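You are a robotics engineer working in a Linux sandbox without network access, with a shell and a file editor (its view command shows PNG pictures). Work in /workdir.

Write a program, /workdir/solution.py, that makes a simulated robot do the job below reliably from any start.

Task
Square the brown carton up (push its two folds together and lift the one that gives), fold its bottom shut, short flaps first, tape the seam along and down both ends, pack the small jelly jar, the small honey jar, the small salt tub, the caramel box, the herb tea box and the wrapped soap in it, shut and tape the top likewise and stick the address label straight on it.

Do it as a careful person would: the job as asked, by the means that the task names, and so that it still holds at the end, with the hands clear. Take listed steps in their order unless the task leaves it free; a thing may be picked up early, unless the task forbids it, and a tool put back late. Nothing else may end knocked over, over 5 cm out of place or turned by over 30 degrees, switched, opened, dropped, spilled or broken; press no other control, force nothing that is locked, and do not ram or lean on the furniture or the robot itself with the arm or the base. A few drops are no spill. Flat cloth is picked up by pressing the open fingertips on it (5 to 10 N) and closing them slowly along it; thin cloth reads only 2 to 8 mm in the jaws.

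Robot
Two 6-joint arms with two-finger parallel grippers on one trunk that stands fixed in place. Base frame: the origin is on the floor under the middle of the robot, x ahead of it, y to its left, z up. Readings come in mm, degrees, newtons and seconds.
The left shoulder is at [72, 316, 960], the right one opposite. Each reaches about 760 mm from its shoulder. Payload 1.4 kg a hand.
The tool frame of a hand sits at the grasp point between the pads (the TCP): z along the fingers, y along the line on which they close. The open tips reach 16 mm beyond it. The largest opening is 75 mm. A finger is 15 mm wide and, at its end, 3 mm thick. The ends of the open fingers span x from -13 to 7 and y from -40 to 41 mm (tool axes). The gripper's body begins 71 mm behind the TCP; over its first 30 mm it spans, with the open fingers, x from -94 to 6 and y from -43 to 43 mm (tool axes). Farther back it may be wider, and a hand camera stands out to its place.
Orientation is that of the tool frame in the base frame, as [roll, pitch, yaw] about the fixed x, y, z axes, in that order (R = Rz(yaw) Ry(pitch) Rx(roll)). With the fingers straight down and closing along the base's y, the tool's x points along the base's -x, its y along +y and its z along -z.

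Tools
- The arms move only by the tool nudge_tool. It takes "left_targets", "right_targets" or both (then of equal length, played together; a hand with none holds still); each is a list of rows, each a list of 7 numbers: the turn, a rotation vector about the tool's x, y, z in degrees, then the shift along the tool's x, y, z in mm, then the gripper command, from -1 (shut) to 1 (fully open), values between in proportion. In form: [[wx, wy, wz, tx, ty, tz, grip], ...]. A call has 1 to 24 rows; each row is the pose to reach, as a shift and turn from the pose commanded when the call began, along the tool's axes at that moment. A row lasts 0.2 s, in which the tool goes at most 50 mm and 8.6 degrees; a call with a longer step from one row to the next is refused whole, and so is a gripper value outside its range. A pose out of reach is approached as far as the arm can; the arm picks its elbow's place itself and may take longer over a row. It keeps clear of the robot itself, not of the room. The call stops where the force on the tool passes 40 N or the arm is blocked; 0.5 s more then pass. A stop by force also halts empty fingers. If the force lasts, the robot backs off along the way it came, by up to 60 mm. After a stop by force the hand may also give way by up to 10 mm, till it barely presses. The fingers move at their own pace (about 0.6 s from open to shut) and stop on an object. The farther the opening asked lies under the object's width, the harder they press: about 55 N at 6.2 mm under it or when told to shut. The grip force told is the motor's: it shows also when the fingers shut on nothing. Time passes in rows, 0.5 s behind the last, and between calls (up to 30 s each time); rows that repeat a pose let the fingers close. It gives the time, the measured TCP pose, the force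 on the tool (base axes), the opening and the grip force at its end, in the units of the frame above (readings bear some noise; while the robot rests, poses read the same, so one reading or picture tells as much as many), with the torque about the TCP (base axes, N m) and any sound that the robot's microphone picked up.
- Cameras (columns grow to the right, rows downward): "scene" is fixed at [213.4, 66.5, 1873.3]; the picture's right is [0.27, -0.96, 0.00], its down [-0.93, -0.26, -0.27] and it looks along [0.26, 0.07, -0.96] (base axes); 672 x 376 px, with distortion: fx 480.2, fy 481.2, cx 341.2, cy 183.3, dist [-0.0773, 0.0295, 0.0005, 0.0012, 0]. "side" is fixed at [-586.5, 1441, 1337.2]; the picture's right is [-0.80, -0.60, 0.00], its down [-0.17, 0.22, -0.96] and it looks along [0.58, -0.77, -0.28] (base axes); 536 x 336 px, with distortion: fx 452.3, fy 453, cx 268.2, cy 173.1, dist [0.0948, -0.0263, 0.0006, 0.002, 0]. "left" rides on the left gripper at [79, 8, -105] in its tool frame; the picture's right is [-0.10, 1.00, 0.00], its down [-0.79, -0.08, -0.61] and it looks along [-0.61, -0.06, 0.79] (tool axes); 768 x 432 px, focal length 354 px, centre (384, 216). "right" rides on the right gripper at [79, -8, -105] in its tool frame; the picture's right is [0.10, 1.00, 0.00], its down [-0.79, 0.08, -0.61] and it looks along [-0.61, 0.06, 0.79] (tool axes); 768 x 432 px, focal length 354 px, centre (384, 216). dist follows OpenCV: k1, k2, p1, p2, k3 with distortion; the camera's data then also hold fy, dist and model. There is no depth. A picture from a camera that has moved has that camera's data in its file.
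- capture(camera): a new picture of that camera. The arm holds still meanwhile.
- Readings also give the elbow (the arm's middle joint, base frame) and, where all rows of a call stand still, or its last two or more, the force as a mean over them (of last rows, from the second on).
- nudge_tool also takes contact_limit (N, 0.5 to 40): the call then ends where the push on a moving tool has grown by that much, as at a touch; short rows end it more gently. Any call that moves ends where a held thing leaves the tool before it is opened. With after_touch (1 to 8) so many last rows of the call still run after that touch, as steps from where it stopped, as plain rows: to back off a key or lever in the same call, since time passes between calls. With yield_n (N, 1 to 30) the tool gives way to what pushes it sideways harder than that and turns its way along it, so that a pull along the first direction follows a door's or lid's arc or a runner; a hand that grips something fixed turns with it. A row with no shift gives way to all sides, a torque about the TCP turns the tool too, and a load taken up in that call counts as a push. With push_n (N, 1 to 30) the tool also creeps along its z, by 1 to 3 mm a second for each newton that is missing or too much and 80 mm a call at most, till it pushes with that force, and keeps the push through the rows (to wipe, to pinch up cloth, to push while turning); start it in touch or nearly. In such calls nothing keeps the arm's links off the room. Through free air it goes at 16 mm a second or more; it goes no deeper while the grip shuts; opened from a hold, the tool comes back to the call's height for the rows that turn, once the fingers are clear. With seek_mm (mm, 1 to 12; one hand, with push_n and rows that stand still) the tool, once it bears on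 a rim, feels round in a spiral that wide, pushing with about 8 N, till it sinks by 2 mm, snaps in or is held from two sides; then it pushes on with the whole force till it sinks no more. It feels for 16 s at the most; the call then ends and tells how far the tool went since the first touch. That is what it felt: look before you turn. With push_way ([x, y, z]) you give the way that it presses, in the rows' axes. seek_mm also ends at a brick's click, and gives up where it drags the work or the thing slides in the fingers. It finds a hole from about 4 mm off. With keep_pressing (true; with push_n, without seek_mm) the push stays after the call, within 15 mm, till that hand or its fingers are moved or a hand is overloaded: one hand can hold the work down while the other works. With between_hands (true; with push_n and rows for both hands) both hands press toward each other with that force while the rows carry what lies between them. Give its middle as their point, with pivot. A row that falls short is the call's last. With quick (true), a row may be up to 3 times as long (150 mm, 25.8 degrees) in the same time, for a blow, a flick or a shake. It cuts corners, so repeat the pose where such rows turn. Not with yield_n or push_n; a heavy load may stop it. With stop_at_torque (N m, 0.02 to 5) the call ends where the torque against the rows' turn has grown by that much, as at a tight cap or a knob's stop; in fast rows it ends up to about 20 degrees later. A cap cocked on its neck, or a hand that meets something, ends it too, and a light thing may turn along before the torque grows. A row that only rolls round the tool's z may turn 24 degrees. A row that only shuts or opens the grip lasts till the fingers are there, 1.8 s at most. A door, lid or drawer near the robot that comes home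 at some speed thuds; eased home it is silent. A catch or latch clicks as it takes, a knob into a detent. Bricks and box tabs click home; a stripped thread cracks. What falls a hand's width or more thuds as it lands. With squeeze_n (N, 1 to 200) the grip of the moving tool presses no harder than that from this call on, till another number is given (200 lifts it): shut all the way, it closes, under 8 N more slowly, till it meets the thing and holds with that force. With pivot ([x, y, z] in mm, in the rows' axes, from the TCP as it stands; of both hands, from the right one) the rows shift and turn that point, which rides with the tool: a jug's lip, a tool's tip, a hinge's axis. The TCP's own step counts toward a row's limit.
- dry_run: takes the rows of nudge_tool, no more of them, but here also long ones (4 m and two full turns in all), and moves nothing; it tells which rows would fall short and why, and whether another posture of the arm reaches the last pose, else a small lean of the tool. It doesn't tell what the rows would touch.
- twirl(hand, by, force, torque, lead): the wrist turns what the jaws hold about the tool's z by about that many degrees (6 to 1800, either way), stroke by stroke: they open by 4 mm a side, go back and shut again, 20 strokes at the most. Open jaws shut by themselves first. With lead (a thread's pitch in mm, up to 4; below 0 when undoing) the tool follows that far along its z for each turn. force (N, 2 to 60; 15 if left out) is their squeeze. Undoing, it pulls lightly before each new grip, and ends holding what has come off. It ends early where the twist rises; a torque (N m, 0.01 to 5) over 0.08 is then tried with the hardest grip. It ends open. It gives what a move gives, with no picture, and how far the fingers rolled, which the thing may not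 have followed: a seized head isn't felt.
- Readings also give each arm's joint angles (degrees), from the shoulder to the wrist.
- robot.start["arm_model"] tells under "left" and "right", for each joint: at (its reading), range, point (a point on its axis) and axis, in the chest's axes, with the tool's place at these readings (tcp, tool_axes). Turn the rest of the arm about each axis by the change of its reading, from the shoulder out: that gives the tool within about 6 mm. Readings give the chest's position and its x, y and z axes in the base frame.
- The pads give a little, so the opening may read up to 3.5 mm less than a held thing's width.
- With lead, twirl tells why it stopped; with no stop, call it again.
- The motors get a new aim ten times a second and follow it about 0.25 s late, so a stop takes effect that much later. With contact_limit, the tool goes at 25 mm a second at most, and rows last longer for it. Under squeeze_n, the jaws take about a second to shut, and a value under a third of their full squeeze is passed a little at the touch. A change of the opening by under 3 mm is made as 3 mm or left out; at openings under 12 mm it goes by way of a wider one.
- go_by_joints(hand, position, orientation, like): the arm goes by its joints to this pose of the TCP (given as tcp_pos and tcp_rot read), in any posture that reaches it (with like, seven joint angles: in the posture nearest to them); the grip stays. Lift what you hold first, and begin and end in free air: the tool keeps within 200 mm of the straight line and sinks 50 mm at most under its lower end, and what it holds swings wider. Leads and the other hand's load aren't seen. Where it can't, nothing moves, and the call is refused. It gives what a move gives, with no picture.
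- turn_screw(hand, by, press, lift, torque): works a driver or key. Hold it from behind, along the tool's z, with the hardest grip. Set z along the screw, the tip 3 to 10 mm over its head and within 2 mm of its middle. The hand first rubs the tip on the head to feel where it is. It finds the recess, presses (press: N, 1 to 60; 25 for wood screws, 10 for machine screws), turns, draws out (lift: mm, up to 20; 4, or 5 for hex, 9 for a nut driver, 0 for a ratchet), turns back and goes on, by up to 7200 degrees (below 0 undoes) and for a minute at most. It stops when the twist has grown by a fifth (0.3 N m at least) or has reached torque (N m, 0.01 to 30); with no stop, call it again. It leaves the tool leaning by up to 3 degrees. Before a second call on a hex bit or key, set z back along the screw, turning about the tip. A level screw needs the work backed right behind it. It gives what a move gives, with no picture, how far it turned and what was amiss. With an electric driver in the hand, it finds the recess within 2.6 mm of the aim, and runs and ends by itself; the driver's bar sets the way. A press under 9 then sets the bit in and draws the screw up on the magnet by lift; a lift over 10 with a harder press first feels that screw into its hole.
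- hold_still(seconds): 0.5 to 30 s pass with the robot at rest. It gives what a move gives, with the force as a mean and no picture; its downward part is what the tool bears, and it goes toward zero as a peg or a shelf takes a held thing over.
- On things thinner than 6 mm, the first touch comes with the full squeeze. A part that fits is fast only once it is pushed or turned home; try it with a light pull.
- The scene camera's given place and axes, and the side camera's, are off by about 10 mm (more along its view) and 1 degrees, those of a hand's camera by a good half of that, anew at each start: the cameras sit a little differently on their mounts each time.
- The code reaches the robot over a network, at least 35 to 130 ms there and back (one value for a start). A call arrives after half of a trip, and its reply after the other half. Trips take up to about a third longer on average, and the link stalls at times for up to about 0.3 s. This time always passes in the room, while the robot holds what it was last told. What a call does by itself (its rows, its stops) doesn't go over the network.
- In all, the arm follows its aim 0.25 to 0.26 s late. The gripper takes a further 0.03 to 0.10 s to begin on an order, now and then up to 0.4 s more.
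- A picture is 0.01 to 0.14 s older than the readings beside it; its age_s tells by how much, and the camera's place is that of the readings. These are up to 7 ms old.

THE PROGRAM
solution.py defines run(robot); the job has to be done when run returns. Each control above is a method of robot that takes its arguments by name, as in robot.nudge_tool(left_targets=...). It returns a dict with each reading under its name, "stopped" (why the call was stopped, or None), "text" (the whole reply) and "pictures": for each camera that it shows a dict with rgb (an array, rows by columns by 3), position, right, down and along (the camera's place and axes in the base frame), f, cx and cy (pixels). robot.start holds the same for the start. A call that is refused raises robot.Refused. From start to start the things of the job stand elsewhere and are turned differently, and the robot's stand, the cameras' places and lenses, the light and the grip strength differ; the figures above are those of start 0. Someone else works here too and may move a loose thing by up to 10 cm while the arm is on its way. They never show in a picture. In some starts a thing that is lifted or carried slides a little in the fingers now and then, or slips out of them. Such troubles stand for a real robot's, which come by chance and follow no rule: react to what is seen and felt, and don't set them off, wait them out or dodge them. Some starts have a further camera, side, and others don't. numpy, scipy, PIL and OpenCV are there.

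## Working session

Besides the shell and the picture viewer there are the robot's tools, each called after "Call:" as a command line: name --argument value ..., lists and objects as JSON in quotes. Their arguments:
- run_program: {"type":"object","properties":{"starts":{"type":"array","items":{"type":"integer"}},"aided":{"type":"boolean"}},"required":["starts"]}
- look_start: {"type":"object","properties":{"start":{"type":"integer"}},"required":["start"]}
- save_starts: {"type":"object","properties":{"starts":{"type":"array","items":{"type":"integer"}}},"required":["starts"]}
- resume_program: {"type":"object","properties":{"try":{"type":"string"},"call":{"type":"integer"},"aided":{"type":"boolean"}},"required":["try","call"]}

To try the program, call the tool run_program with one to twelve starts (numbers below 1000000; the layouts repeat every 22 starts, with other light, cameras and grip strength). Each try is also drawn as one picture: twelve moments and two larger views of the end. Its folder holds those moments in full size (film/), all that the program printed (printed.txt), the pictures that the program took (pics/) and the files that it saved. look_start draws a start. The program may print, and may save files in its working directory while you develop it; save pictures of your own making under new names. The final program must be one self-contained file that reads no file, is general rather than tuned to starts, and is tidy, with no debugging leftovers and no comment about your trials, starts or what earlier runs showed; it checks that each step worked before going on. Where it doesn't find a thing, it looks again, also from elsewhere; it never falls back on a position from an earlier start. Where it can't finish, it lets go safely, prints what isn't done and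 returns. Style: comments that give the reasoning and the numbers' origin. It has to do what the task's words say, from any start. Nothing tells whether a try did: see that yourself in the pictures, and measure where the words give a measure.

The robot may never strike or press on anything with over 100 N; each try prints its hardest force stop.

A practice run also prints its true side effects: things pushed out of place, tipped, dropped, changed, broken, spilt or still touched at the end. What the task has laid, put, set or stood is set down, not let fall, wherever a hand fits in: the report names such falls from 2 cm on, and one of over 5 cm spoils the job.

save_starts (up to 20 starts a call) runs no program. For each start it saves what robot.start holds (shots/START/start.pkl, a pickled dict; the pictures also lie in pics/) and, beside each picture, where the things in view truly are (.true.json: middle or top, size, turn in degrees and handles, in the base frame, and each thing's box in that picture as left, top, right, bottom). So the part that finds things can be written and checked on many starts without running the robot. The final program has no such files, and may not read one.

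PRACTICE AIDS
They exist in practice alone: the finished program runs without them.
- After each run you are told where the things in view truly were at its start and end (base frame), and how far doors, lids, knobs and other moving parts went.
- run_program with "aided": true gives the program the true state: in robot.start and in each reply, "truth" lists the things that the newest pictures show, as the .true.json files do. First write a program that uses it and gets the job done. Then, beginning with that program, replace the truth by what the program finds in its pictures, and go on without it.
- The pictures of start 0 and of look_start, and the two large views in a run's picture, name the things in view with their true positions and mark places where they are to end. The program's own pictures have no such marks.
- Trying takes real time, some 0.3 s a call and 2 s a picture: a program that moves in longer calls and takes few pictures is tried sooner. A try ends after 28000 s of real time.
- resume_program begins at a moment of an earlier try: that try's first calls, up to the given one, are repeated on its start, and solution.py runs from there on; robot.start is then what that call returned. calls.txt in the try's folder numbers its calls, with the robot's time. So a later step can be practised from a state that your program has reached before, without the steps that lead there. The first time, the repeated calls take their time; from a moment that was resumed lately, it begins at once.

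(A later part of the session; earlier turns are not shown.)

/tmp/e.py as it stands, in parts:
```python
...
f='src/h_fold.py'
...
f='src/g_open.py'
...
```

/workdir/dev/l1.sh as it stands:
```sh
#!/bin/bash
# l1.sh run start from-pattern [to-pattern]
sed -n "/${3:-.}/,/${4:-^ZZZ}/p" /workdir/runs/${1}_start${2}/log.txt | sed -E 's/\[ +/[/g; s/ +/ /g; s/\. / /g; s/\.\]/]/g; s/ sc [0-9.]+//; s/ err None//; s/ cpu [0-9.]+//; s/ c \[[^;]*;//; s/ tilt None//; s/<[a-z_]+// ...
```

```bash
cd /workdir; dev/l1.sh 097 9 "CKPT fold" "CKPT seal" | awk 'NR>14'; echo; dev/l1.sh 097 9 "CKPT seal" | grep -v "^ r" | head -70
```

```text
#177 fold_far | r [554 -114 915] e[-1 -1 3] f[0.9 0.4 -1.9] g0 | l [331 -11 961] e[-2 2 0] f[0.7 0.1 0.8] g2
#178 fold_short | l [333 -12 962] e[0 1 1] f[0.4 0.5 0.9] g38
#179 lift | l [335 -13 1010] e[1 1 -2] f[0.2 0.5 1.1] g38
 glance [450 -39 -36 92 63 -0 -3 6] moved 0 sup 0.36/124 cin [452, -37, 891] yaw -34.0; bb=-1 rb=66 bw=89 rw=91
#183 bend_near | l [376 79 993] e[2 -1 -1] f[0.2 0.3 2.5] g74 | r [555 -114 914] e[1 -1 1] f[0.7 0.4 -1.3] g0
#184 bend_near | l [380 77 953] e[0 1 3] f[0.4 -0.3 -2.5] g74 | r [549 -113 881] e[-5 0 -1] f[3.3 1.4 -4 ] g0
#185 bend_near | l [393 67 952] e[2 -1 2] f[1.4 -1.7 -3.5] g74 | r [551 -112 881] e[-3 0 -2] f[0.5 1.6 -4.8] g0
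#186 bend_near | l [401 62 946] e[-1 1 -2] f[2.7 -2.5 -3.1] g74 | r [551 -111 882] e[-3 2 -1] f[-0.4 2.1 -6.2] g0
#187 bend_near | l [412 54 942] e[-3 2 -3] f[2.9 -2.3 -2.6] g74 | r [552 -111 882] e[-3 2 -1] f[-0.9 2.2 -6.4] g0
#188 bend_near | l [422 46 933] e[-4 1 -4] f[3.3 -2.2 -2.2] g74 | r [552 -112 882] e[-2 1 0] f[-1.1 2.3 -6.6] g0
#189 bend_near | l [437 37 929] e[5 -3 3] f[3 -2 -3.5] g74 | r [552 -112 882] e[-2 1 0] f[-1.2 2.3 -6.5] g0
#190 bend_near | l [446 31 917] e[9 -6 3] f[1.1 -1 -5.7] g75 | r [551 -112 881] e[-3 0 -2] f[0.1 1.3 -4.2] g0
#191 bend_near | l [444 34 902] e[5 -3 1] f[-0.8 0.4 -5.9] g74 | r [551 -115 880] e[-3 -2 -2] f[1.4 0.6 -2.3] g0
#192 bend_near | l [442 35 901] e[3 -1 6] f[-2.1 0.7 -7.4] g75 | r [551 -115 880] e[-3 -2 -3] f[1.4 0.6 -2.3] g0
 TRUE bb=-1 lb=90 rb=66 bw=92 lw=88 rw=88
#194 bend_near | l [419 50 943] e[0 1 -3] f[-0.5 0.4 1.2] g74 | r [511 -83 942] e[0 1 -1] f[-1.9 -0.8 1.6] g0 CLEAR-3
#195 press_short | l [407 80 939] e[1 0 0] f[-0.4 0.7 1.2] g60
 glance [448 -31 -35 88 68 49 -0 2] moved 9 sup 0.68/252 cin [445, -33, 891] yaw -35.0; bb=-1 lb=46 rb=65 bw=92 lw=88 rw=88
#199 press_short | l [417 81 927] e[0 1 -1] f[1.9 -1.9 -3.7] g52 | r [505 -72 938] e[-2 -1 -2] f[-0.1 -0 -0.2] g0
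#200 press_short | l [424 75 921] e[-1 0 0] f[1.4 -1.3 -2.4] g52 | r [501 -64 929] e[2 1 0] f[-0.1 -0.1 0.2] g0
#201 press_short | l [428 72 916] e[0 0 1] f[2.7 -2.3 -5.7] g52 | r [498 -60 922] e[4 1 4] f[0.4 0.5 -0.9] g0
#202 press_short | l [431 71 911] e[2 0 2] f[2.6 -2.5 -8.6] g52 | r [482 -65 894] e[-9 -6 -12] f[0.2 0.5 -3.4] g0
#203 press_short | l [432 69 906] e[2 -2 2] f[0.9 -1.3 -9.7] g52 | r [482 -64 888] e[-7 -6 -9] f[1.5 1.4 -2.7] g0
#204 press_short | l [433 68 904] e[3 -2 3] f[0 -0.7 -10.4] g52 | r [486 -59 887] e[-4 -1 -3] f[2.6 1.9 -3.6] g0
#205 press_short | l [431 70 901] e[1 0 0] f[-1 0.1 -9.6] g52 | r [488 -57 889] e[-1 1 -2] f[2.7 1.7 -3.3] g0
 TRUE cin [449, -35, 891] yaw -36.0; bb=-1 lb=111 rb=100 bw=93 lw=87 rw=87
#207 twist_left | l [430 70 898] e[-1 -2 -4] f[-2.1 1.6 -7.2] g39
#208 twist_left | l [429 62 903] e[2 -2 3] f[-2.6 0.5 -5 ] g6
#209 lift | r [488 -58 977] e[-1 0 -3] f[-2 -0.9 2.4] g0
#210 twist_left | l [429 62 903] e[1 -3 3] f[0.1 0.4 -7.3] g5
 TRUE cin [451, -39, 891] yaw -32.0; bb=49 lb=94 rb=89 bw=93 lw=87
CKPT long call 211 t 299
#212 go | r [419 -136 989] e[0 0 -5] f[0.2 -0.2 1.1] g0
 glance [453 -37 -31 88 90 90 50 0] moved 8 sup 0.92/135 cin [451, -39, 891] yaw -32.0; bb=49 lb=94 rb=89 bw=93 lw=87
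#215 fold_long | r [437 -136 958] e[0 -1 1] f[1.2 -0.1 -3 ] g0
#216 fold_long | r [442 -125 954] e[1 2 -3] f[0.3 1.6 -0.1] g0 | l [428 62 902] e[0 -3 3] f[1.7 -4.3 -3.6] g4
#217 fold_long | r [447 -116 953] e[3 2 -3] f[0.9 3.6 -0.4] g0 | l [428 64 901] e[0 -1 1] f[0 -4.7 -2.8] g5
#218 fold_long | r [451 -110 951] e[2 -4 -2] f[0.6 4.8 -0 ] g0 | l [428 65 901] e[0 -1 1] f[-0 -4.7 -2.4] g5
#219 fold_long | r [458 -99 948] e[1 -5 0] f[0.2 5.9 -0.2] g0 | l [428 69 900] e[0 3 1] f[0.7 -6.6 -2.5] g5
#220 fold_long | r [461 -95 949] e[-3 -15 10] f[1.4 7.7 -3.2] g0 | l [428 72 900] e[0 6 1] f[0.6 -6.8 -2.1] g5
#221 fold_long | r [464 -92 949] e[-7 -23 22] f[4.5 10.6 -11.9] g0 | l [429 75 900] e[1 9 1] f[-1.2 -7.9 -1.5] g5
#222 fold_long | r [465 -91 948] e[-11 -30 33] f[7.8 11.9 -21.6] g0 | l [429 77 901] e[2 11 1] f[-3.7 -8.2 -1.1] g5
#223 fold_long | r [466 -91 943] e[-12 -33 40] f[10 10 -26.3] g0 | l [430 76 901] e[2 10 1] f[-5.6 -5.3 -0.5] g5
#224 fold_long | r [465 -92 941] e[-14 -33 42] f[11 7.9 -28.6] g0 | l [430 76 901] e[3 10 1] f[-6.3 -3.5 -0.3] g5
 TRUE cin [458, -25, 891] yaw -29.0; bb=51 fb=24 lb=93 rb=89 bw=93 lw=87 rw=87
#226 fold_long | l [435 108 901] e[4 30 0] f[-3.3 -4.9 0.1] g4
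#227 fold_long | l [436 110 906] e[5 32 6] f[-1.9 -5.3 -1.6] g24
#228 fold_long | l [375 90 940] e[1 10 0] f[-2.5 -1.5 2 ] g25
 ! 229 left hand : row 10 (row 10: the arm would meet the other arm; short by 4.0 mm and 0.0 degrees)
#229 go | l [433 115 1013] e[0 0 0] f[16.3 -13.5 -18.2] g3 CLEAR-0
 dq [-5.9 -7.5 -3.8 23.3 24.1 -16.4]
#230 go | l [441 113 1015] e[-6 57 27] f[15.9 -13.5 -18 ] g3 CLEAR-0
 anchored [-5.9 -7.3 -3.8 22.7 24 -16.6] 319
 ! 232 left hand : row 1 (row 1: the arm would meet the other arm; short by 27.0 mm and 3.0 degrees)
#232 bend_long | l [443 113 1015] e[0 0 0] f[16.3 -13.8 -18.5] g3
 ! 233 left hand : row 1 (row 1: the arm would meet the other arm; short by 29.0 mm and 7.0 degrees)
#233 bend_long | l [443 113 1015] e[0 0 0] f[16.3 -13.8 -18.5] g3 CLEAR-17
 ! 234 left hand : row 1 (row 1: the arm would meet the other arm; short by 46.0 mm and 6.0 degrees)
#234 bend_long | l [444 113 1015] e[0 0 0] f[16.2 -13.8 -18.4] g3 CLEAR-17
 ! 235 left hand : row 1 (row 1: the arm would meet the other arm; short by 35.0 mm and 5.0 degrees)
#235 bend_long | l [444 113 1015] e[0 0 0] f[15.9 -13.7 -18 ] g3 CLEAR-19
 ! 236 left hand : row 1 (row 1: the arm would meet the other arm; short by 40.0 mm and 5.0 degrees)
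#236 bend_long | l [444 113 1015] e[0 0 0] f[15.9 -13.7 -18 ] g3 CLEAR-15
 ! 237 left hand : row 1 (row 1: the arm would meet the other arm; short by 43.0 mm and 6.0 degrees)
#237 bend_long | l [444 113 1015] e[0 0 0] f[15.8 -13.7 -18 ] g3 CLEAR-13
 ! 238 left hand : row 1 (row 1: the arm would meet the other arm; short by 47.0 mm and 6.0 degrees)
#238 bend_long | l [444 113 1015] e[0 0 0] f[15.9 -13.7 -18 ] g3 CLEAR-9
#239 bend_long | l [445 123 1021] e[0 10 6] f[1.8 -1.9 -13.8] g3
 TRUE cin [474, 51, 922] yaw -7.0; bb=12 fb=21 lb=84 rb=80 ft=-1 lw=89 rw=89
#241 lift | l [435 121 1093] e[-9 8 -11] f[2.1 -1.2 0.8] g2 | r [483 -60 991] e[4 -4 2] f[-1 0.2 0.8] g0
#242 go | l [304 232 990] e[-2 -1 3] f[0.2 -0.3 -1 ] g75
 anchored [-0.6 -1 0.2 1.2 -0 0.2] 331
#244 go | r [305 -233 988] e[-1 0 1] f[0.7 0.6 -0.4] g75
 recognise on flaps [0.0, -0.05, -0.05] [456 -23 -30 88 88 88 51 51]
#248 go | l [304 234 988] e[-3 1 1] f[0.1 -0.4 -0.6] g75
#249 go | r [305 -233 988] e[-1 0 1] f[0.6 0.6 -0.3] g75
#253 go | l [312 500 974] e[-1 -2 0] f[-0.5 0.3 0.5] g75
#254 go | r [311 -351 959] e[0 0 0] f[-0.2 -0.2 0.5] g75
CKPT seal call 257 t 344

CKPT seal call 257 t 344
#258 go | l [466 91 836] e[2 0 1] f[0.1 -1.6 -1.4] g0
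#259 shove | l [460 70 834] e[-2 -1 0] f[0.2 -1.2 -1.3] g0
#260 shove | l [459 59 832] e[-1 0 -2] f[0.3 -1 -1.1] g0
#261 shove | l [460 47 835] e[2 1 1] f[0.2 -1.1 -1.1] g0
#262 shove | l [459 39 836] e[2 -1 1] f[-0.2 -0.7 -0.9] g0
#263 shove | l [459 39 836] e[2 -1 1] f[-0.5 -0.4 -0.9] g0
#264 shove | l [459 62 829] e[-1 2 -5] f[-0.1 0.4 0.8] g0
#265 go | l [307 234 987] e[1 1 0] f[0.4 -0.1 -1.6] g75
 saw carton [368 -18 -20 87 80 87 54 17] moved 6 sup 0.57/235 cin [370, -21, 891] yaw -22.0; bb=14 fb=14 lb=79 bt=5 lt=1 bw=90 lw=90
#269 go | l [239 29 834] e[-2 2 -1] f[1.6 -3.9 -5.7] g0
#270 shove | l [261 22 834] e[0 1 -1] f[0.5 -1.7 -1.9] g0
#271 shove | l [272 15 833] e[0 -1 -1] f[-0.3 0.4 1.2] g0
#272 shove | l [283 13 834] e[0 1 -1] f[0.1 -0.4 -0.5] g0
#273 shove | l [295 8 835] e[0 0 0] f[-0.1 -0.1 0.4] g0
#274 shove | l [307 4 835] e[1 0 0] f[0.1 -0.6 -0.9] g0
#275 shove | l [308 3 834] e[0 -1 0] f[0 -0.2 -0.1] g0
#276 shove | l [308 3 834] e[0 -1 0] f[-0.3 0.5 0.7] g0
#277 shove | l [288 10 834] e[-1 -1 0] f[-0.1 0.8 1.4] g0
#278 go | l [307 235 984] e[0 2 -2] f[-0.6 0.5 1.7] g75
 saw carton [430 -47 -26 82 82 89 54 19] moved 43 sup 0.47/176 cin [419, -40, 891] yaw -23.0; bb=14 fb=14 lb=79 ft=1 lt=1 bw=90 lw=90
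#282 go | l [308 13 833] e[0 2 -2] f[0.6 -0.4 -0.8] g0
#283 shove | l [325 1 835] e[-2 -1 0] f[2.3 -2.4 -4.1] g0
#284 shove | l [337 -2 834] e[0 1 0] f[2.2 -2 -3.5] g0
#285 shove | l [349 -9 836] e[1 -1 1] f[2.5 -2.4 -3.9] g0
#286 shove | l [359 -13 836] e[-1 0 1] f[2.8 -2.7 -4.9] g0
#287 shove | l [367 -18 833] e[-1 -1 -2] f[2.1 -2 -3.8] g0
#288 shove | l [368 -18 833] e[0 0 -2] f[1.3 -0.9 -2 ] g0
#289 shove | l [349 -8 832] e[-1 1 -2] f[-2 1.9 4 ] g0
#290 go | l [306 234 985] e[-1 1 -2] f[-0.6 0 2.1] g75
 saw carton [475 -65 -24 90 83 85 51 21] moved 26 sup 0.67/206 cin [474, -67, 891] yaw -24.0; bb=14 fb=14 lb=79 rb=79 ft=1 bw=90 lw=90
#294 go | l [363 -124 836] e[1 -2 2] f[1.2 -0.6 -0.9] g0
#295 shove | l [368 -101 825] e[-2 3 -9] f[0.5 -0.3 -0.5] g0
#296 shove | l [373 -96 838] e[-2 -3 3] f[1.5 -0.5 -0.1] g0
#297 shove | l [380 -80 834] e[1 2 -1] f[0.7 -0.1 -0.2] g0
#298 shove | l [381 -75 836] e[-1 0 1] f[1.9 -0.6 -1 ] g0
#299 shove | l [383 -75 836] e[0 0 1] f[1.8 -0.5 -1.1] g0
#300 shove | l [374 -93 835] e[0 0 1] f[-0.9 0.3 0.3] g0
#302 go | l [306 233 986] e[-1 0 -1] f[0.7 -1.3 -3.4] g75
 saw carton [479 -40 -35 92 85 82 52 19] moved 10 sup 0.65/206 cin [478, -39, 891] yaw -35.0; bb=14 fb=14 lb=79 ft=1 lt=1 bw=90 lw=90
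#306 go | r [616 -312 820] e[0 0 3] f[0.5 0.6 -0.5] g75
 saw tape gun [590 -358 60] moved 5 sup 0.88/162 err [-1.4 1.4 0.5] 
#309 seize_gun | r [614 -318 730] e[0 -1 3] f[0.7 0.4 -0.4] g75
#310 seize_gun | r [614 -318 728] e[0 -2 1] f[0.4 0.4 -0.5] g22
#311 seize_gun | r [615 -319 769] e[1 -2 -3] f[-1.4 -0.3 1.8] g22
#312 lift | r [614 -319 831] e[0 -3 -1] f[-1.2 -0.1 1.4] g22
 saw carton [478 -38 -36 90 85 79 53 17] moved 2 sup 0.71/178 cin [478, -39, 891] yaw -35.0; fb=14 lb=79 rb=79 ft=1 lw=90 rw=90
beside 52.13300807568878 59.83722606614124 [429.1 -3.6 899 ] [0.4 -0.3 -0.9]
#315 go | l [428 -2 970] e[-1 1 1] f[0.7 -0.7 -2.6] g75
#316 hold_shut | l [377 40 823] e[-49 41 -74] f[-0.8 0.8 -2.9] g44
 TRUE cin [405, 20, 891] yaw -34.0; lb=130 bt=6 bw=90 lw=90
#320 go | r [566 -76 1100] e[-3 0 -7] f[0.2 -0.1 0.5] g22
 ! taping: the tape did not take
#346 lift | l [427 -3 945] e[-2 1 -4] f[-1.1 1.2 3.4] g44
 dq [-3 -1 0.4 0.6 -0.1 -1.4]
#347 go | l [242 332 975] e[-2 2 1] f[-0.2 -0.6 -1.4] g44
#349 go | r [614 -318 829] e[0 -1 2] f[-0.9 0.1 -0.7] g22
#350 lay_gun | r [617 -320 733] e[3 -4 4] f[0.5 0.4 -1.4] g22 CLEAR-5
#351 lay_gun | r [615 -320 730] e[1 -4 3] f[0.5 0.4 -1.5] g22
#352 lay_gun | r [614 -320 729] e[0 -3 2] f[0.6 0.4 -1.3] g75
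#353 lay_gun | r [613 -318 813] e[-1 -1 -4] f[-1.2 -0.8 1.5] g75
#354 go | l [304 233 985] e[-2 0 -2] f[0.2 -0.3 0.4] g75
 dq [2.7 -0.6 0.6 0.6 1.7 1.1]
#355 go | r [304 -233 986] e[-2 0 -1] f[-0.2 -0.1 0.3] g75
#359 go | l [304 233 985] e[-3 0 -2] f[0.2 -0.3 0.3] g75
 dq [2.6 -0.7 0.7 0.6 1.5 1 ]
#360 go | r [303 -233 986] e[-3 0 -1] f[-0.2 -0.2 0.4] g75
 dq [0.1 -1 3.9 -2.8 0.3 0.4]
#364 go | r [576 68 973] e[-2 -3 -6] f[-0.7 0.2 0.1] g75
#366 go | r [306 -235 989] e[0 -2 2] f[0.6 0.3 -1.6] g75
```

```bash
cd /workdir; dev/l1.sh 098 5 "CKPT stand" | head -90
```

```text
CKPT stand call 145 t 233
#146 go | l [313 93 917] e[1 3 -1] f[0.3 -0.3 1 ] g0
#147 push_off | l [312 93 867] e[0 3 -1] f[0.5 -0.3 -2.4] g0
#148 push_off | l [332 87 868] e[1 0 0] f[0.1 -0.4 -0 ] g0
#149 push_off | l [337 87 868] e[-4 1 0] f[0.2 -0.4 0 ] g0
#150 push_off | l [349 85 868] e[-1 1 0] f[0.5 -0.5 -0.3] g0
#151 push_off | l [350 85 868] e[0 1 0] f[0.8 -0.8 -0.7] g0
#152 push_off | l [313 94 957] e[1 4 -1] f[-0.1 -0.2 3.4] g0
 saw carton [458 -29 -103 92 1 1 2 0] moved 12 sup 0.93/329 cin [412, -23, 799] yaw -103.0; bb=4 bw=88 rw=92
#156 go | l [330 96 917] e[0 3 -1] f[0.7 -0.6 -2.8] g0
#157 push_off | l [331 97 868] e[0 4 0] f[0.6 -0.6 -3.3] g0
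#158 push_off | l [349 88 867] e[0 0 0] f[-0.1 -0.3 -0.1] g0
#159 push_off | l [350 88 867] e[-1 0 0] f[-0 -0.3 0.1] g0
#160 push_off | l [351 88 868] e[-2 0 0] f[0.5 -0.4 -0.4] g0
#161 push_off | l [352 88 868] e[-1 0 0] f[0.9 -0.4 -0.7] g0
#162 push_off | l [331 95 955] e[1 2 -2] f[-0.4 0 4.3] g0
 saw carton [459 -29 -103 92 1 1 7 2] moved 1 sup 0.93/302 cin [413, -23, 799] yaw -104.0; bb=4 bw=88 rw=92
#166 go | l [332 95 917] e[0 2 0] f[0.7 -0.3 -2.5] g0
#167 push_off | l [332 95 867] e[0 2 -1] f[0.6 -0.3 -2.4] g0
#168 push_off | l [350 92 867] e[-1 3 -1] f[-0.2 -0.2 1 ] g0
#169 push_off | l [353 89 869] e[0 0 1] f[0.1 -0.4 0.3] g0
#170 push_off | l [353 89 868] e[-1 0 0] f[0.3 -0.6 -0.2] g0
#171 push_off | l [354 88 868] e[-1 0 0] f[0.7 -0.6 -0.4] g0
#172 push_off | l [333 96 956] e[1 2 -2] f[-0.1 -0.1 3.8] g0
 saw carton [460 -30 -104 92 1 1 7 2] moved 1 sup 0.93/304 cin [414, -23, 799] yaw -104.0; bb=4 bw=88 rw=92
#176 go | l [357 113 877] e[0 5 -2] f[-1.7 0.1 2.7] g44
 saw carton [460 -29 -105 92 0 0 5 3] moved 0 sup 0.76/415 cin [414, -23, 799] yaw -104.0; bb=4 bw=88 lw=92 rw=92
#180 seize_flap | l [357 116 757] e[-2 5 -2] f[-1.4 -0.1 2.7] g44
#181 seize_flap | l [389 106 747] e[-1 4 -2] f[1.8 -0.8 -2 ] g44
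#182 seize_flap | l [389 104 747] e[-1 1 -2] f[0.4 0.2 0.2] g3
#184 stand | l [319 -22 957] e[5 29 0] f[-1.6 -9.3 -1.4] g3 CLEAR-25
#185 stand | l [319 -22 957] e[5 28 13] f[-1.5 -11.5 -4.7] g2 CLEAR-29
#186 stand | l [316 -15 959] e[-2 7 2] f[0.6 -1.5 -1.4] g3 CLEAR-14
CKPT fold call 186 t 274
#187 go | r [542 -177 1013] e[0 0 0] f[2 0.3 -2.2] g0
#191 go | r [305 -233 987] e[-1 0 0] f[-0.3 0 -0.1] g75
 saw carton [389 -86 -74 108 7 0 18 2] moved inf sup 0.77/161 cin [395, -121, 891] yaw -74.0; bb=-3 fb=-1 lb=4 bw=53 lw=127 rw=127
#194 go | r [439 -221 1012] e[0 1 -1] f[-0 0.1 1.2] g0
#198 go | r [306 -233 987] e[0 0 0] f[0.1 0.2 -0 ] g75
 saw carton [414 -60 -54 105 7 1 14 7] moved inf sup 0.84/183 cin [426, -82, 892] yaw -54.0; bb=-1 fb=-1 lb=3 lt=1 bw=72 lw=108
#201 go | r [506 -171 1014] e[0 0 1] f[0.2 -0 0.5] g0
 saw carton [410 -62 -55 108 -0 -1 -2 12] moved 5 sup 0.75/139 cin [427, -82, 892] yaw -54.0; bb=-1 fb=-1 lb=3 bw=72 lw=108 rw=108
#204 fold_far | r [500 -171 954] e[-1 0 -5] f[-0.5 0.1 1.6] g0
#205 fold_far | r [487 -163 958] e[-1 0 -1] f[-2.8 0.3 2.3] g0 | l [320 -21 963] e[1 2 5] f[1.5 -1 -1.9] g2
#206 fold_far | r [474 -158 958] e[0 -5 0] f[-4.7 1.6 1.7] g0 | l [320 -19 963] e[2 3 5] f[1.6 -2.2 -2.8] g2
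#207 fold_far | r [464 -150 956] e[3 -7 3] f[-3.9 3.4 0.3] g0 | l [317 -16 963] e[-1 6 5] f[2.3 -3.5 -2.8] g3
#208 fold_far | r [454 -138 951] e[6 -4 6] f[-4.6 4.2 0.2] g0 | l [315 -16 963] e[-3 6 5] f[3.2 -4.4 -2.4] g3
 ! 209 left hand : row 1 (row 1: the arm would meet the other arm; short by 5.0 mm and 1.0 degrees)
#209 fold_far | r [443 -122 940] e[0 0 0] f[-5.8 4.8 -2.1] g0 | l [317 -15 963] e[0 0 0] f[3.5 -5.2 -2.8] g3
#210 fold_far | r [447 -123 943] e[15 -2 20] f[-1.7 2.4 -6.1] g0 | l [315 -13 963] e[-2 2 0] f[1.2 -1.4 -0.6] g3
#211 fold_far | r [447 -117 938] e[18 1 28] f[-1.2 2.8 -11.1] g0 | l [314 -14 963] e[-3 1 0] f[2 -1.9 -1.4] g3
#212 fold_far | r [452 -114 930] e[25 2 33] f[-2.1 3.7 -15.9] g0 | l [314 -14 963] e[-3 2 0] f[2 -2.3 -1.5] g3
#213 fold_far | r [454 -112 922] e[26 5 38] f[-0.4 4.6 -22.2] g0 | l [314 -13 962] e[-3 2 -1] f[3.7 -2.6 -1.8] g3
#214 fold_far | r [467 -114 914] e[35 6 42] f[-1.7 4.3 -22.3] g0 | l [314 -13 963] e[-3 2 -1] f[3 -2.2 -1.8] g3
#215 press_down | r [467 -113 914] e[35 7 42] f[-6.3 4.1 -21.6] g0
#216 press_down | r [467 -113 914] e[35 7 42] f[-9.1 3.7 -20.2] g0
#217 press_down | r [466 -114 913] e[34 6 42] f[-10.7 3.5 -19 ] g0
#218 press_down | r [466 -114 913] e[34 6 41] f[-11.4 3.4 -18.4] g0
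#219 fold_far | r [491 -163 914] e[2 0 1] f[0.7 0 -1 ] g0 | l [310 -13 963] e[-6 2 -1] f[1.1 -0.6 -0.9] g2
#220 go | r [501 -171 1013] e[0 2 -1] f[0.6 -0.3 -1.2] g0
 anchored [-0.6 0 0.2 -0.2 -1 -0.5] 310
#225 go | r [305 -234 986] e[-1 -1 -1] f[-0.5 0.2 0.4] g75
 saw carton [398 -43 -53 112 4 -4 13 17] moved inf sup 0.59/129 cin [417, -68, 891] yaw -52.0; bb=-1 fb=-9 lb=7 rb=31 lt=1 bw=74 lw=106
#228 go | r [492 -148 1013] e[-2 0 -1] f[0.1 -0.1 0.4] g0
#232 go | r [307 -233 987] e[1 0 1] f[-0.2 0.2 -0.4] g75
 saw carton [404 -43 -51 108 9 -7 14 14] moved inf sup 0.71/149 cin [418, -68, 891] yaw -52.0; bb=-1 fb=-9 lb=7 rb=31 lt=1 bw=74 lw=106
#235 go | r [501 -149 1013] e[-1 -1 0] f[-0.5 -0.2 1.2] g0
 saw carton [404 -54 -53 109 13 -10 -1 15] moved 11 sup 0.58/88 cin [419, -68, 891] yaw -52.0; bb=-1 fb=-9 lb=6 rb=31 bw=74 lw=106 rw=106
#238 fold_far | r [498 -161 956] e[-1 -1 -3] f[0.3 0.2 0.2] g0
#239 fold_far | r [477 -149 950] e[-8 1 -9] f[-2 -0.1 2.2] g0 | l [317 -15 963] e[0 1 0] f[0.7 -1 -1.6] g2
#240 fold_far | r [464 -139 948] e[-7 3 -9] f[-1.7 -0.2 2.1] g0 | l [317 -15 963] e[0 0 0] f[0.5 -1.1 -1.6] g2
#241 fold_far | r [458 -133 953] e[0 -1 0] f[-1.4 -0 2.4] g0 | l [317 -15 963] e[0 0 0] f[0 -0.4 -1.5] g2
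#242 fold_far | r [451 -128 950] e[6 -4 5] f[-1.7 1 1.7] g0 | l [317 -15 963] e[0 1 0] f[-0.1 -0.6 -1.6] g2
#243 fold_far | r [445 -119 943] e[10 -3 10] f[-4.5 1.8 0.9] g0 | l [316 -14 963] e[-1 1 0] f[1.3 -1.7 -1.7] g2
 ! 244 right hand : row 1 (row 1: the arm would meet the other arm; short by 17.0 mm and 2.0 degrees)
#244 fold_far | r [442 -116 942] e[0 0 0] f[-4 2.3 -1.7] g0 | l [317 -14 963] e[0 0 0] f[2.4 -1.9 -1.7] g2
 ! 245 right hand : row 1 (row 1: the arm would meet the other arm; short by 39.0 mm and 3.0 degrees)
#245 fold_far | r [442 -115 942] e[0 0 0] f[-3.5 2.2 -2.2] g0 CLEAR-8 | l [315 -13 963] e[0 0 0] f[0.7 -0.6 -0.2] g2
 ! 246 right hand : row 2 (row 2: the arm would meet the other arm; short by 20.0 mm and 1.0 degrees)
#246 fold_far | r [447 -113 930] e[0 0 0] f[-3.3 2.1 -5.1] g0 CLEAR-6 | l [314 -12 963] e[0 0 0] f[0.3 -0.4 -0.1] g2
 ! 247 right hand : row 1 (row 1: the arm would meet the other arm; short by 29.0 mm and 6.0 degrees)
#247 fold_far | r [446 -111 929] e[0 0 0] f[-2.7 1.9 -5.7] g0 CLEAR-6 | l [312 -10 963] e[0 0 0] f[-0.3 -0.1 -0.2] g2
#248 fold_far | r [459 -109 918] e[31 3 46] f[-0.2 1.1 -9.3] g0 | l [310 -8 963] e[-1 2 0] f[-1 0.2 -0.3] g3
#249 press_down | r [459 -106 918] e[31 6 46] f[-6.9 2.3 -15.8] g0
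 ! 250 stopped in row 2 (right hand): the arm was blocked; the commanded pose is now the measured one 
#250 press_down | r [463 -109 922] e[0 0 0] f[0 0 0] g0
#251 press_down | r [461 -107 920] e[-2 1 -2] f[0.3 -0.2 0.5] g0 CLEAR-6
#252 press_down | r [460 -108 919] e[-3 1 -2] f[1.4 -0.4 0.8] g0 CLEAR-6
 ! 253 right hand : row 1 (row 1: the arm would meet the other arm; short by 21.0 mm and 0.0 degrees)
#253 fold_far | r [460 -108 920] e[0 0 0] f[-0.3 -0.6 2 ] g0 CLEAR-22 | l [303 -8 963] e[0 0 0] f[1.3 0.6 1.5] g2 CLEAR-6
```

```bash
cd /workdir; dev/l1.sh 094 11 "CKPT long" "CKPT seal" | head -16; awk '/^def fold_long/,/^def astray/' runs/094_start11/solution.py | head -40; cat dev/sh.py; ls runs/097_start9/pics | head -30; ls runs/097_start9/film runs/098_start5/pics | head -40
```

```text
CKPT long call 165 t 219
#166 go | r [456 -140 995] e[1 0 1] f[0.6 -0.4 -3 ] g0
#167 fold_long | r [461 -135 960] e[1 -1 3] f[0.8 0.1 -2.6] g0
#168 fold_long | r [465 -122 953] e[0 3 -3] f[0.9 1.3 -0.9] g0 | l [445 69 900] e[1 -7 1] f[-0.6 -0.8 -0.2] g4
#169 fold_long | r [471 -114 952] e[4 3 -4] f[1.6 2.8 -0.6] g0 | l [445 70 899] e[0 -7 1] f[-1.7 -2.3 -0 ] g4
#170 fold_long | r [477 -106 951] e[4 -1 -2] f[1.9 4 -1 ] g0 | l [445 71 899] e[0 -6 1] f[-2.4 -2 0.5] g4
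#171 fold_long | r [484 -96 949] e[3 -3 1] f[0.9 4.8 -1.4] g0 | l [446 75 899] e[1 -2 1] f[-1.8 -3.4 0.4] g4
#172 fold_long | r [489 -86 946] e[-1 -8 7] f[1.1 5.4 -4.2] g0 | l [446 75 899] e[1 -1 0] f[-1.4 -3.4 0.6] g4
#173 fold_long | r [496 -71 930] e[1 -1 3] f[0.4 4.9 -6.8] g0 | l [446 75 899] e[1 -1 0] f[-1.5 -3.7 0.7] g4
#174 fold_long | r [500 -63 910] e[2 2 -4] f[-0.8 3.5 -8.2] g0 | l [445 75 899] e[1 -2 0] f[-0.7 -2.6 0.8] g4
#175 fold_long | r [501 -63 904] e[2 2 0] f[-1.5 2.2 -8.7] g0 | l [445 74 899] e[1 -3 0] f[1 -1.6 0.4] g4
#176 fold_long | r [501 -62 904] e[1 2 5] f[-1.9 0.7 -13.8] g0 | l [446 74 899] e[1 -3 0] f[1.9 -0.1 0.3] g4
 TRUE cin [478, -23, 891] yaw -26.0; bb=34 fb=90 lb=93 rb=90 bw=93 lw=87 rw=87
#178 fold_long | l [449 79 905] e[4 2 6] f[0.2 -0.5 -1 ] g25
#179 fold_long | l [389 75 940] e[1 -2 1] f[-2.1 0.7 1.1] g25
#180 go | l [466 46 987] e[-2 0 0] f[1.9 -1.1 -1.7] g0
def fold_long(bot):
    """Folds the right long flap against the left hand's hold, then the left one."""
    L, R, carton = bot.left, bot.right, bot.carton
    A, held_at, placed = pusher(R, carton, 'n-', 40, 20, 10, -146), L.pose(), carton.x.copy()
    bot.go(R, plough(carton, 'n-', A, 0, 40)[0] + Z * 35 + crease(carton, 'n-')[1] * 12, A, -1, point=TIP)
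    hinge, out, run = crease(carton, 'n-')
    bot.move(R, hinge + run * 40 + out * 18 + Z * 60, point=TIP, step=25)

    def ways():
        # Inward and up from the crease (mm), push inward and down (N):
        for d, h, level, down in ((-8, 60, 2, 1), (3, 59, 4.5, 2.5), (16, 56, 5.5, 3.5), (29, 51, 6, 4), (41, 42, 5.5, 5),
                                  (50, 30, 4.5, 6.5), (55, 17, 3, 7.5), (57, 6, 1.5, 9), (57, 2, 0, 12)):
            p, B = L.pose()  # the carton goes with the hand that holds it
            turn = rotvec(B @ held_at[1].T)[2]
            carton.x[:3] = (p + rot(Z, turn) @ (placed[:3] - held_at[0])) * LEVEL + Z * (placed[2] + turn)
            hinge, out, run = crease(carton, 'n-')
            yield hinge + run * 40 - out * d + Z * h, None, None, -out * level - Z * down

    # The left hand answers as if it reached to where the push is: that takes up its torque too.
    bot.creep(R, ways(), most=16, answer=lambda push: L.plan([(None, None, None, -0.85 * push * LEVEL)],
                                                             (R.at(TIP) - L.aim[0]) @ L.aim[1], rows=1))
    st(bot)
    carton.expect(right=92, left=28)
    bot.move(L, grip=opening(25), force=0 * X, rows=3)
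    bot.move(L, L.aim[0] - L.aim[1][:, 2] * 70)
    A = pusher(L, carton, 'n+', -50, 50, 11, -158)
    bot.go(L, plough(carton, 'n+', A, 28, -50)[0] + Z * 35 + crease(carton, 'n+')[1] * 8, A, -1, point=TIP)
    bot.creep(L, [(p, None, None, f * np.clip((angle - 20) / 30, 0, 0.8)) for angle in (18, 32, 46, 60, 73, 85, 92)
                  for p, f in [plough(carton, 'n+', A, angle, -50)]])
    st(bot)
    down = max(arm.at(TIP)[2] for arm in bot.arms) < carton.top[2] + 14
    lift(bot, L, R)
    carton.expect(left=51, right=51, far=88, near=88)
    if not down:
        raise Failed('the long flaps did not fold')


def astray(carton, place):
"""sh.py run start cols scale n1 n2 ...: pictures (by capture number) with the things' outlines as the program had them"""
exec(open('/workdir/dev/off.py').read())
run,s,cols,scale=sys.argv[1:5]; ns=list(map(int,sys.argv[5:]))
b,views,T=pictures(run,s,lambda L:L['n'] in ns)
ims=[]
for v in views:
    th=[]
    for cls,name,state_,x in v.L['things']:
        t=Item(name) if cls=='Item' else Carton(x,state_) if cls=='Carton' else globals()[cls](); t.x=x; th.append(t)
    im=cv2.resize(draw(v,th,th),(768,432)); cv2.putText(im,str(v.L['n']),(5,20),0,.7,(0,255,255),2); ims.append(im)
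c=int(cols); ims+=[ims[0]*0]*(-len(ims)%c)
cv2.imwrite('/workdir/v/a.png',cv2.resize(np.vstack([np.hstack(ims[i:i+c]) for i in range(0,len(ims),c)]),None,fx=float(scale),fy=float(scale),interpolation=cv2.INTER_AREA))
192_scene.json
192_scene.png
193_right.json
193_right.png
208_scene.json
208_scene.png
209_left.json
209_left.png
210_right.json
210_right.png
221_scene.json
221_scene.png
224_scene.json
224_scene.png
225_left.json
225_left.png
226_right.json
226_right.png
234_scene.json
234_scene.png
239_scene.json
239_scene.png
241_scene.json
241_scene.png
242_right.json
242_right.png
253_scene.json
253_scene.png
268_scene.json
268_scene.png
runs/097_start9/film:
00_0s.png
01_102s.png
02_257s.png
03_359s.png
04_495s.png
05_597s.png
06_677s.png
07_791s.png
08_836s.png
09_866s.png
10_958s.png
11_964s.png

runs/098_start5/pics:
171_right.json
171_right.png
180_scene.json
180_scene.png
181_left.json
181_left.png
182_right.json
182_right.png
190_scene.json
190_scene.png
191_left.json
191_left.png
192_right.json
192_right.png
200_scene.json
200_scene.png
201_left.json
201_left.png
202_right.json
202_right.png
204_scene.json
204_scene.png
205_left.json
205_left.png
206_right.json
```

```bash
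cd /workdir; for s in 0 2 3 4 5 6 7 8 9 10 11 12; do echo "$s: $(dev/l1.sh 094 $s "CKPT long" "CKPT seal" | grep -m2 TRUE | tr '\n' ' ') $(grep -h FAILED runs/094_start$s/log.txt)"; dev/l1.sh 094 $s "CKPT twist" "CKPT long" | grep -m1 "saw" | cut -c60-; done
```

```text
0:  FAILED near the short flaps did not fold
2:  FAILED drag the flat carton could not be slid into reach
3:  TRUE cin [454, -21, 891] yaw -26.0; bb=35 fb=90 lb=93 rb=90 bw=93 lw=87 rw=87  TRUE cin [442, -33, 891] yaw -22.0; bb=90 fb=90 lb=90 rb=90 bw=93 lw=87 rw=87  FAILED seal the tape did not take
86 cin [444, -26, 891] yaw -31.0; bb=36 lb=94 rb=88 bw=93 lw=87 rw=87
4:  TRUE cin [452, -27, 892] yaw -27.0; bb=35 fb=90 lb=95 rb=90 bw=93 lw=87 rw=87  TRUE cin [432, -49, 890] yaw -18.0; bb=90 fb=90 lb=90 rb=90 bw=91 lw=89 rw=89  FAILED seal the tape did not take
34 cin [443, -32, 891] yaw -30.0; bb=36 lb=96 rb=88 bw=93 lw=87 rw=87
5:  TRUE cin [440, -18, 891] yaw -26.0; bb=35 fb=90 lb=94 rb=90 bw=93 lw=87 rw=87  TRUE cin [425, -34, 890] yaw -20.0; bb=90 fb=90 lb=90 rb=90 bw=92 lw=88 rw=88  FAILED turn the right arm was stopped on its way
6 cin [431, -26, 891] yaw -30.0; bb=36 fb=1 lb=96 rb=88 bw=92 lw=88 rw=88
6:  TRUE cin [453, -18, 891] yaw -24.0; bb=35 fb=90 lb=91 rb=90 bw=93 lw=87 rw=87  FAILED long the left arm was stopped on its way
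3 cin [452, -22, 891] yaw -25.0; bb=34 fb=-1 lb=91 rb=88 bw=92 lw=88 rw=88
7:  TRUE cin [490, -34, 891] yaw -28.0; bb=36 fb=90 lb=94 rb=90 bw=93 lw=87 rw=87  TRUE cin [476, -44, 891] yaw -23.0; bb=90 fb=90 lb=90 rb=90 bw=93 lw=87 rw=87  FAILED seal the right hand cannot reach [619. -95. 841.]
1 cin [481, -32, 891] yaw -30.0; bb=38 fb=-1 lb=96 rb=88 bw=92 lw=88 rw=88
8:  TRUE cin [426, -89, 914] yaw -47.0; bb=20 fb=1 lb=90 bt=2 lt=1 bw=92 lw=88  FAILED long the left hand cannot reach [  33. -546.  986.]
74/106 cin [446, -22, 891] yaw -32.0; bb=35 fb=1 lb=95 rb=88 bw=92 lw=88 rw=88
9:  FAILED room the right hand cannot reach [811.  25. 835.]
10:  FAILED stand the left hand cannot reach [ 570. -501.  886.]
11:  TRUE cin [478, -23, 891] yaw -26.0; bb=34 fb=90 lb=93 rb=90 bw=93 lw=87 rw=87  TRUE cin [464, -27, 891] yaw -21.0; bb=90 fb=90 lb=90 rb=90 bw=93 lw=87 rw=87  FAILED long2 the long flaps did not fold
112 cin [472, -30, 891] yaw -29.0; bb=35 fb=-1 lb=94 rb=88 bw=92 lw=88
12:  FAILED stand the flap was missed
```

```bash
cd /workdir; python3 - <<'E'
import cv2,numpy as np
a=cv2.imread('runs/097_start9/pics/253_scene.png')[120:330,220:520]; b=cv2.imread('runs/097_start9/pics/241_scene.png')[120:330,220:520]
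c=cv2.imread('runs/097_start9/pics/242_right.png')
import glob; print(sorted(glob.glob('runs/098_start5/pics/*.png'))[12:20])
d=cv2.imread('runs/098_start5/pics/214_scene.png') if 0 else None
top=np.hstack([cv2.resize(x,None,fx=2.2,fy=2.2,interpolation=cv2.INTER_CUBIC) for x in (b,a)])
cv2.imwrite('v/a.png',np.vstack([top,np.pad(c,((0,0),(0,top.shape[1]-768),(0,0)))]))
E
```

```text
['runs/098_start5/pics/206_right.png', 'runs/098_start5/pics/216_scene.png', 'runs/098_start5/pics/217_right.png', 'runs/098_start5/pics/218_left.png', 'runs/098_start5/pics/220_scene.png', 'runs/098_start5/pics/221_right.png', 'runs/098_start5/pics/223_scene.png', 'runs/098_start5/pics/224_right.png']
```

View /workdir/v/a.png

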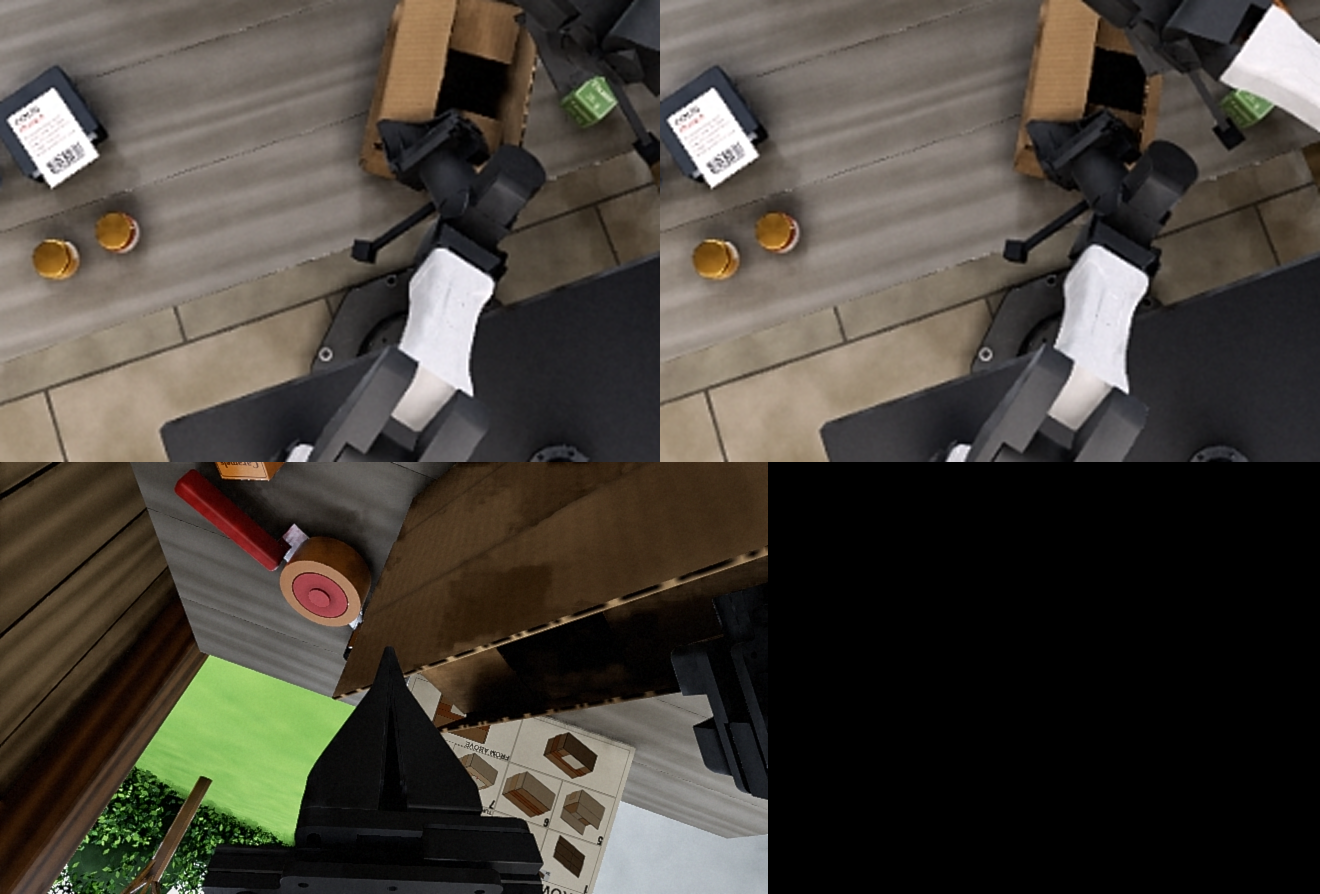

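```bash
cd /workdir; python3 - <<'E'
import cv2,numpy as np
P='runs/098_start5/pics/'
a=cv2.imread(P+'200_scene.png')[60:330,170:520]; b=cv2.imread(P+'204_scene.png')[60:330,170:520]
c=cv2.imread(P+'205_left.png'); 
top=np.hstack([cv2.resize(x,None,fx=1.9,fy=1.9,interpolation=cv2.INTER_CUBIC) for x in (a,b)])
import glob; print([f[-14:] for f in sorted(glob.glob(P+'*.png'))][:16])
a=cv2.imread(P+'216_scene.png')[60:330,170:520]; top=np.hstack([cv2.resize(x,None,fx=1.9,fy=1.9,interpolation=cv2.INTER_CUBIC) for x in (b,a)])
c=cv2.resize(cv2.imread(P+'217_right.png')[::-1,::-1],(665,374)); d=cv2.resize(cv2.imread(P+'218_left.png')[::-1,::-1],(665,374))
cv2.imwrite('v/a.png',np.vstack([top,np.hstack([c,d])]))
E
```

```text
['/171_right.png', '/180_scene.png', 's/181_left.png', '/182_right.png', '/190_scene.png', 's/191_left.png', '/192_right.png', '/200_scene.png', 's/201_left.png', '/202_right.png', '/204_scene.png', 's/205_left.png', '/206_right.png', '/216_scene.png', '/217_right.png', 's/218_left.png']
```

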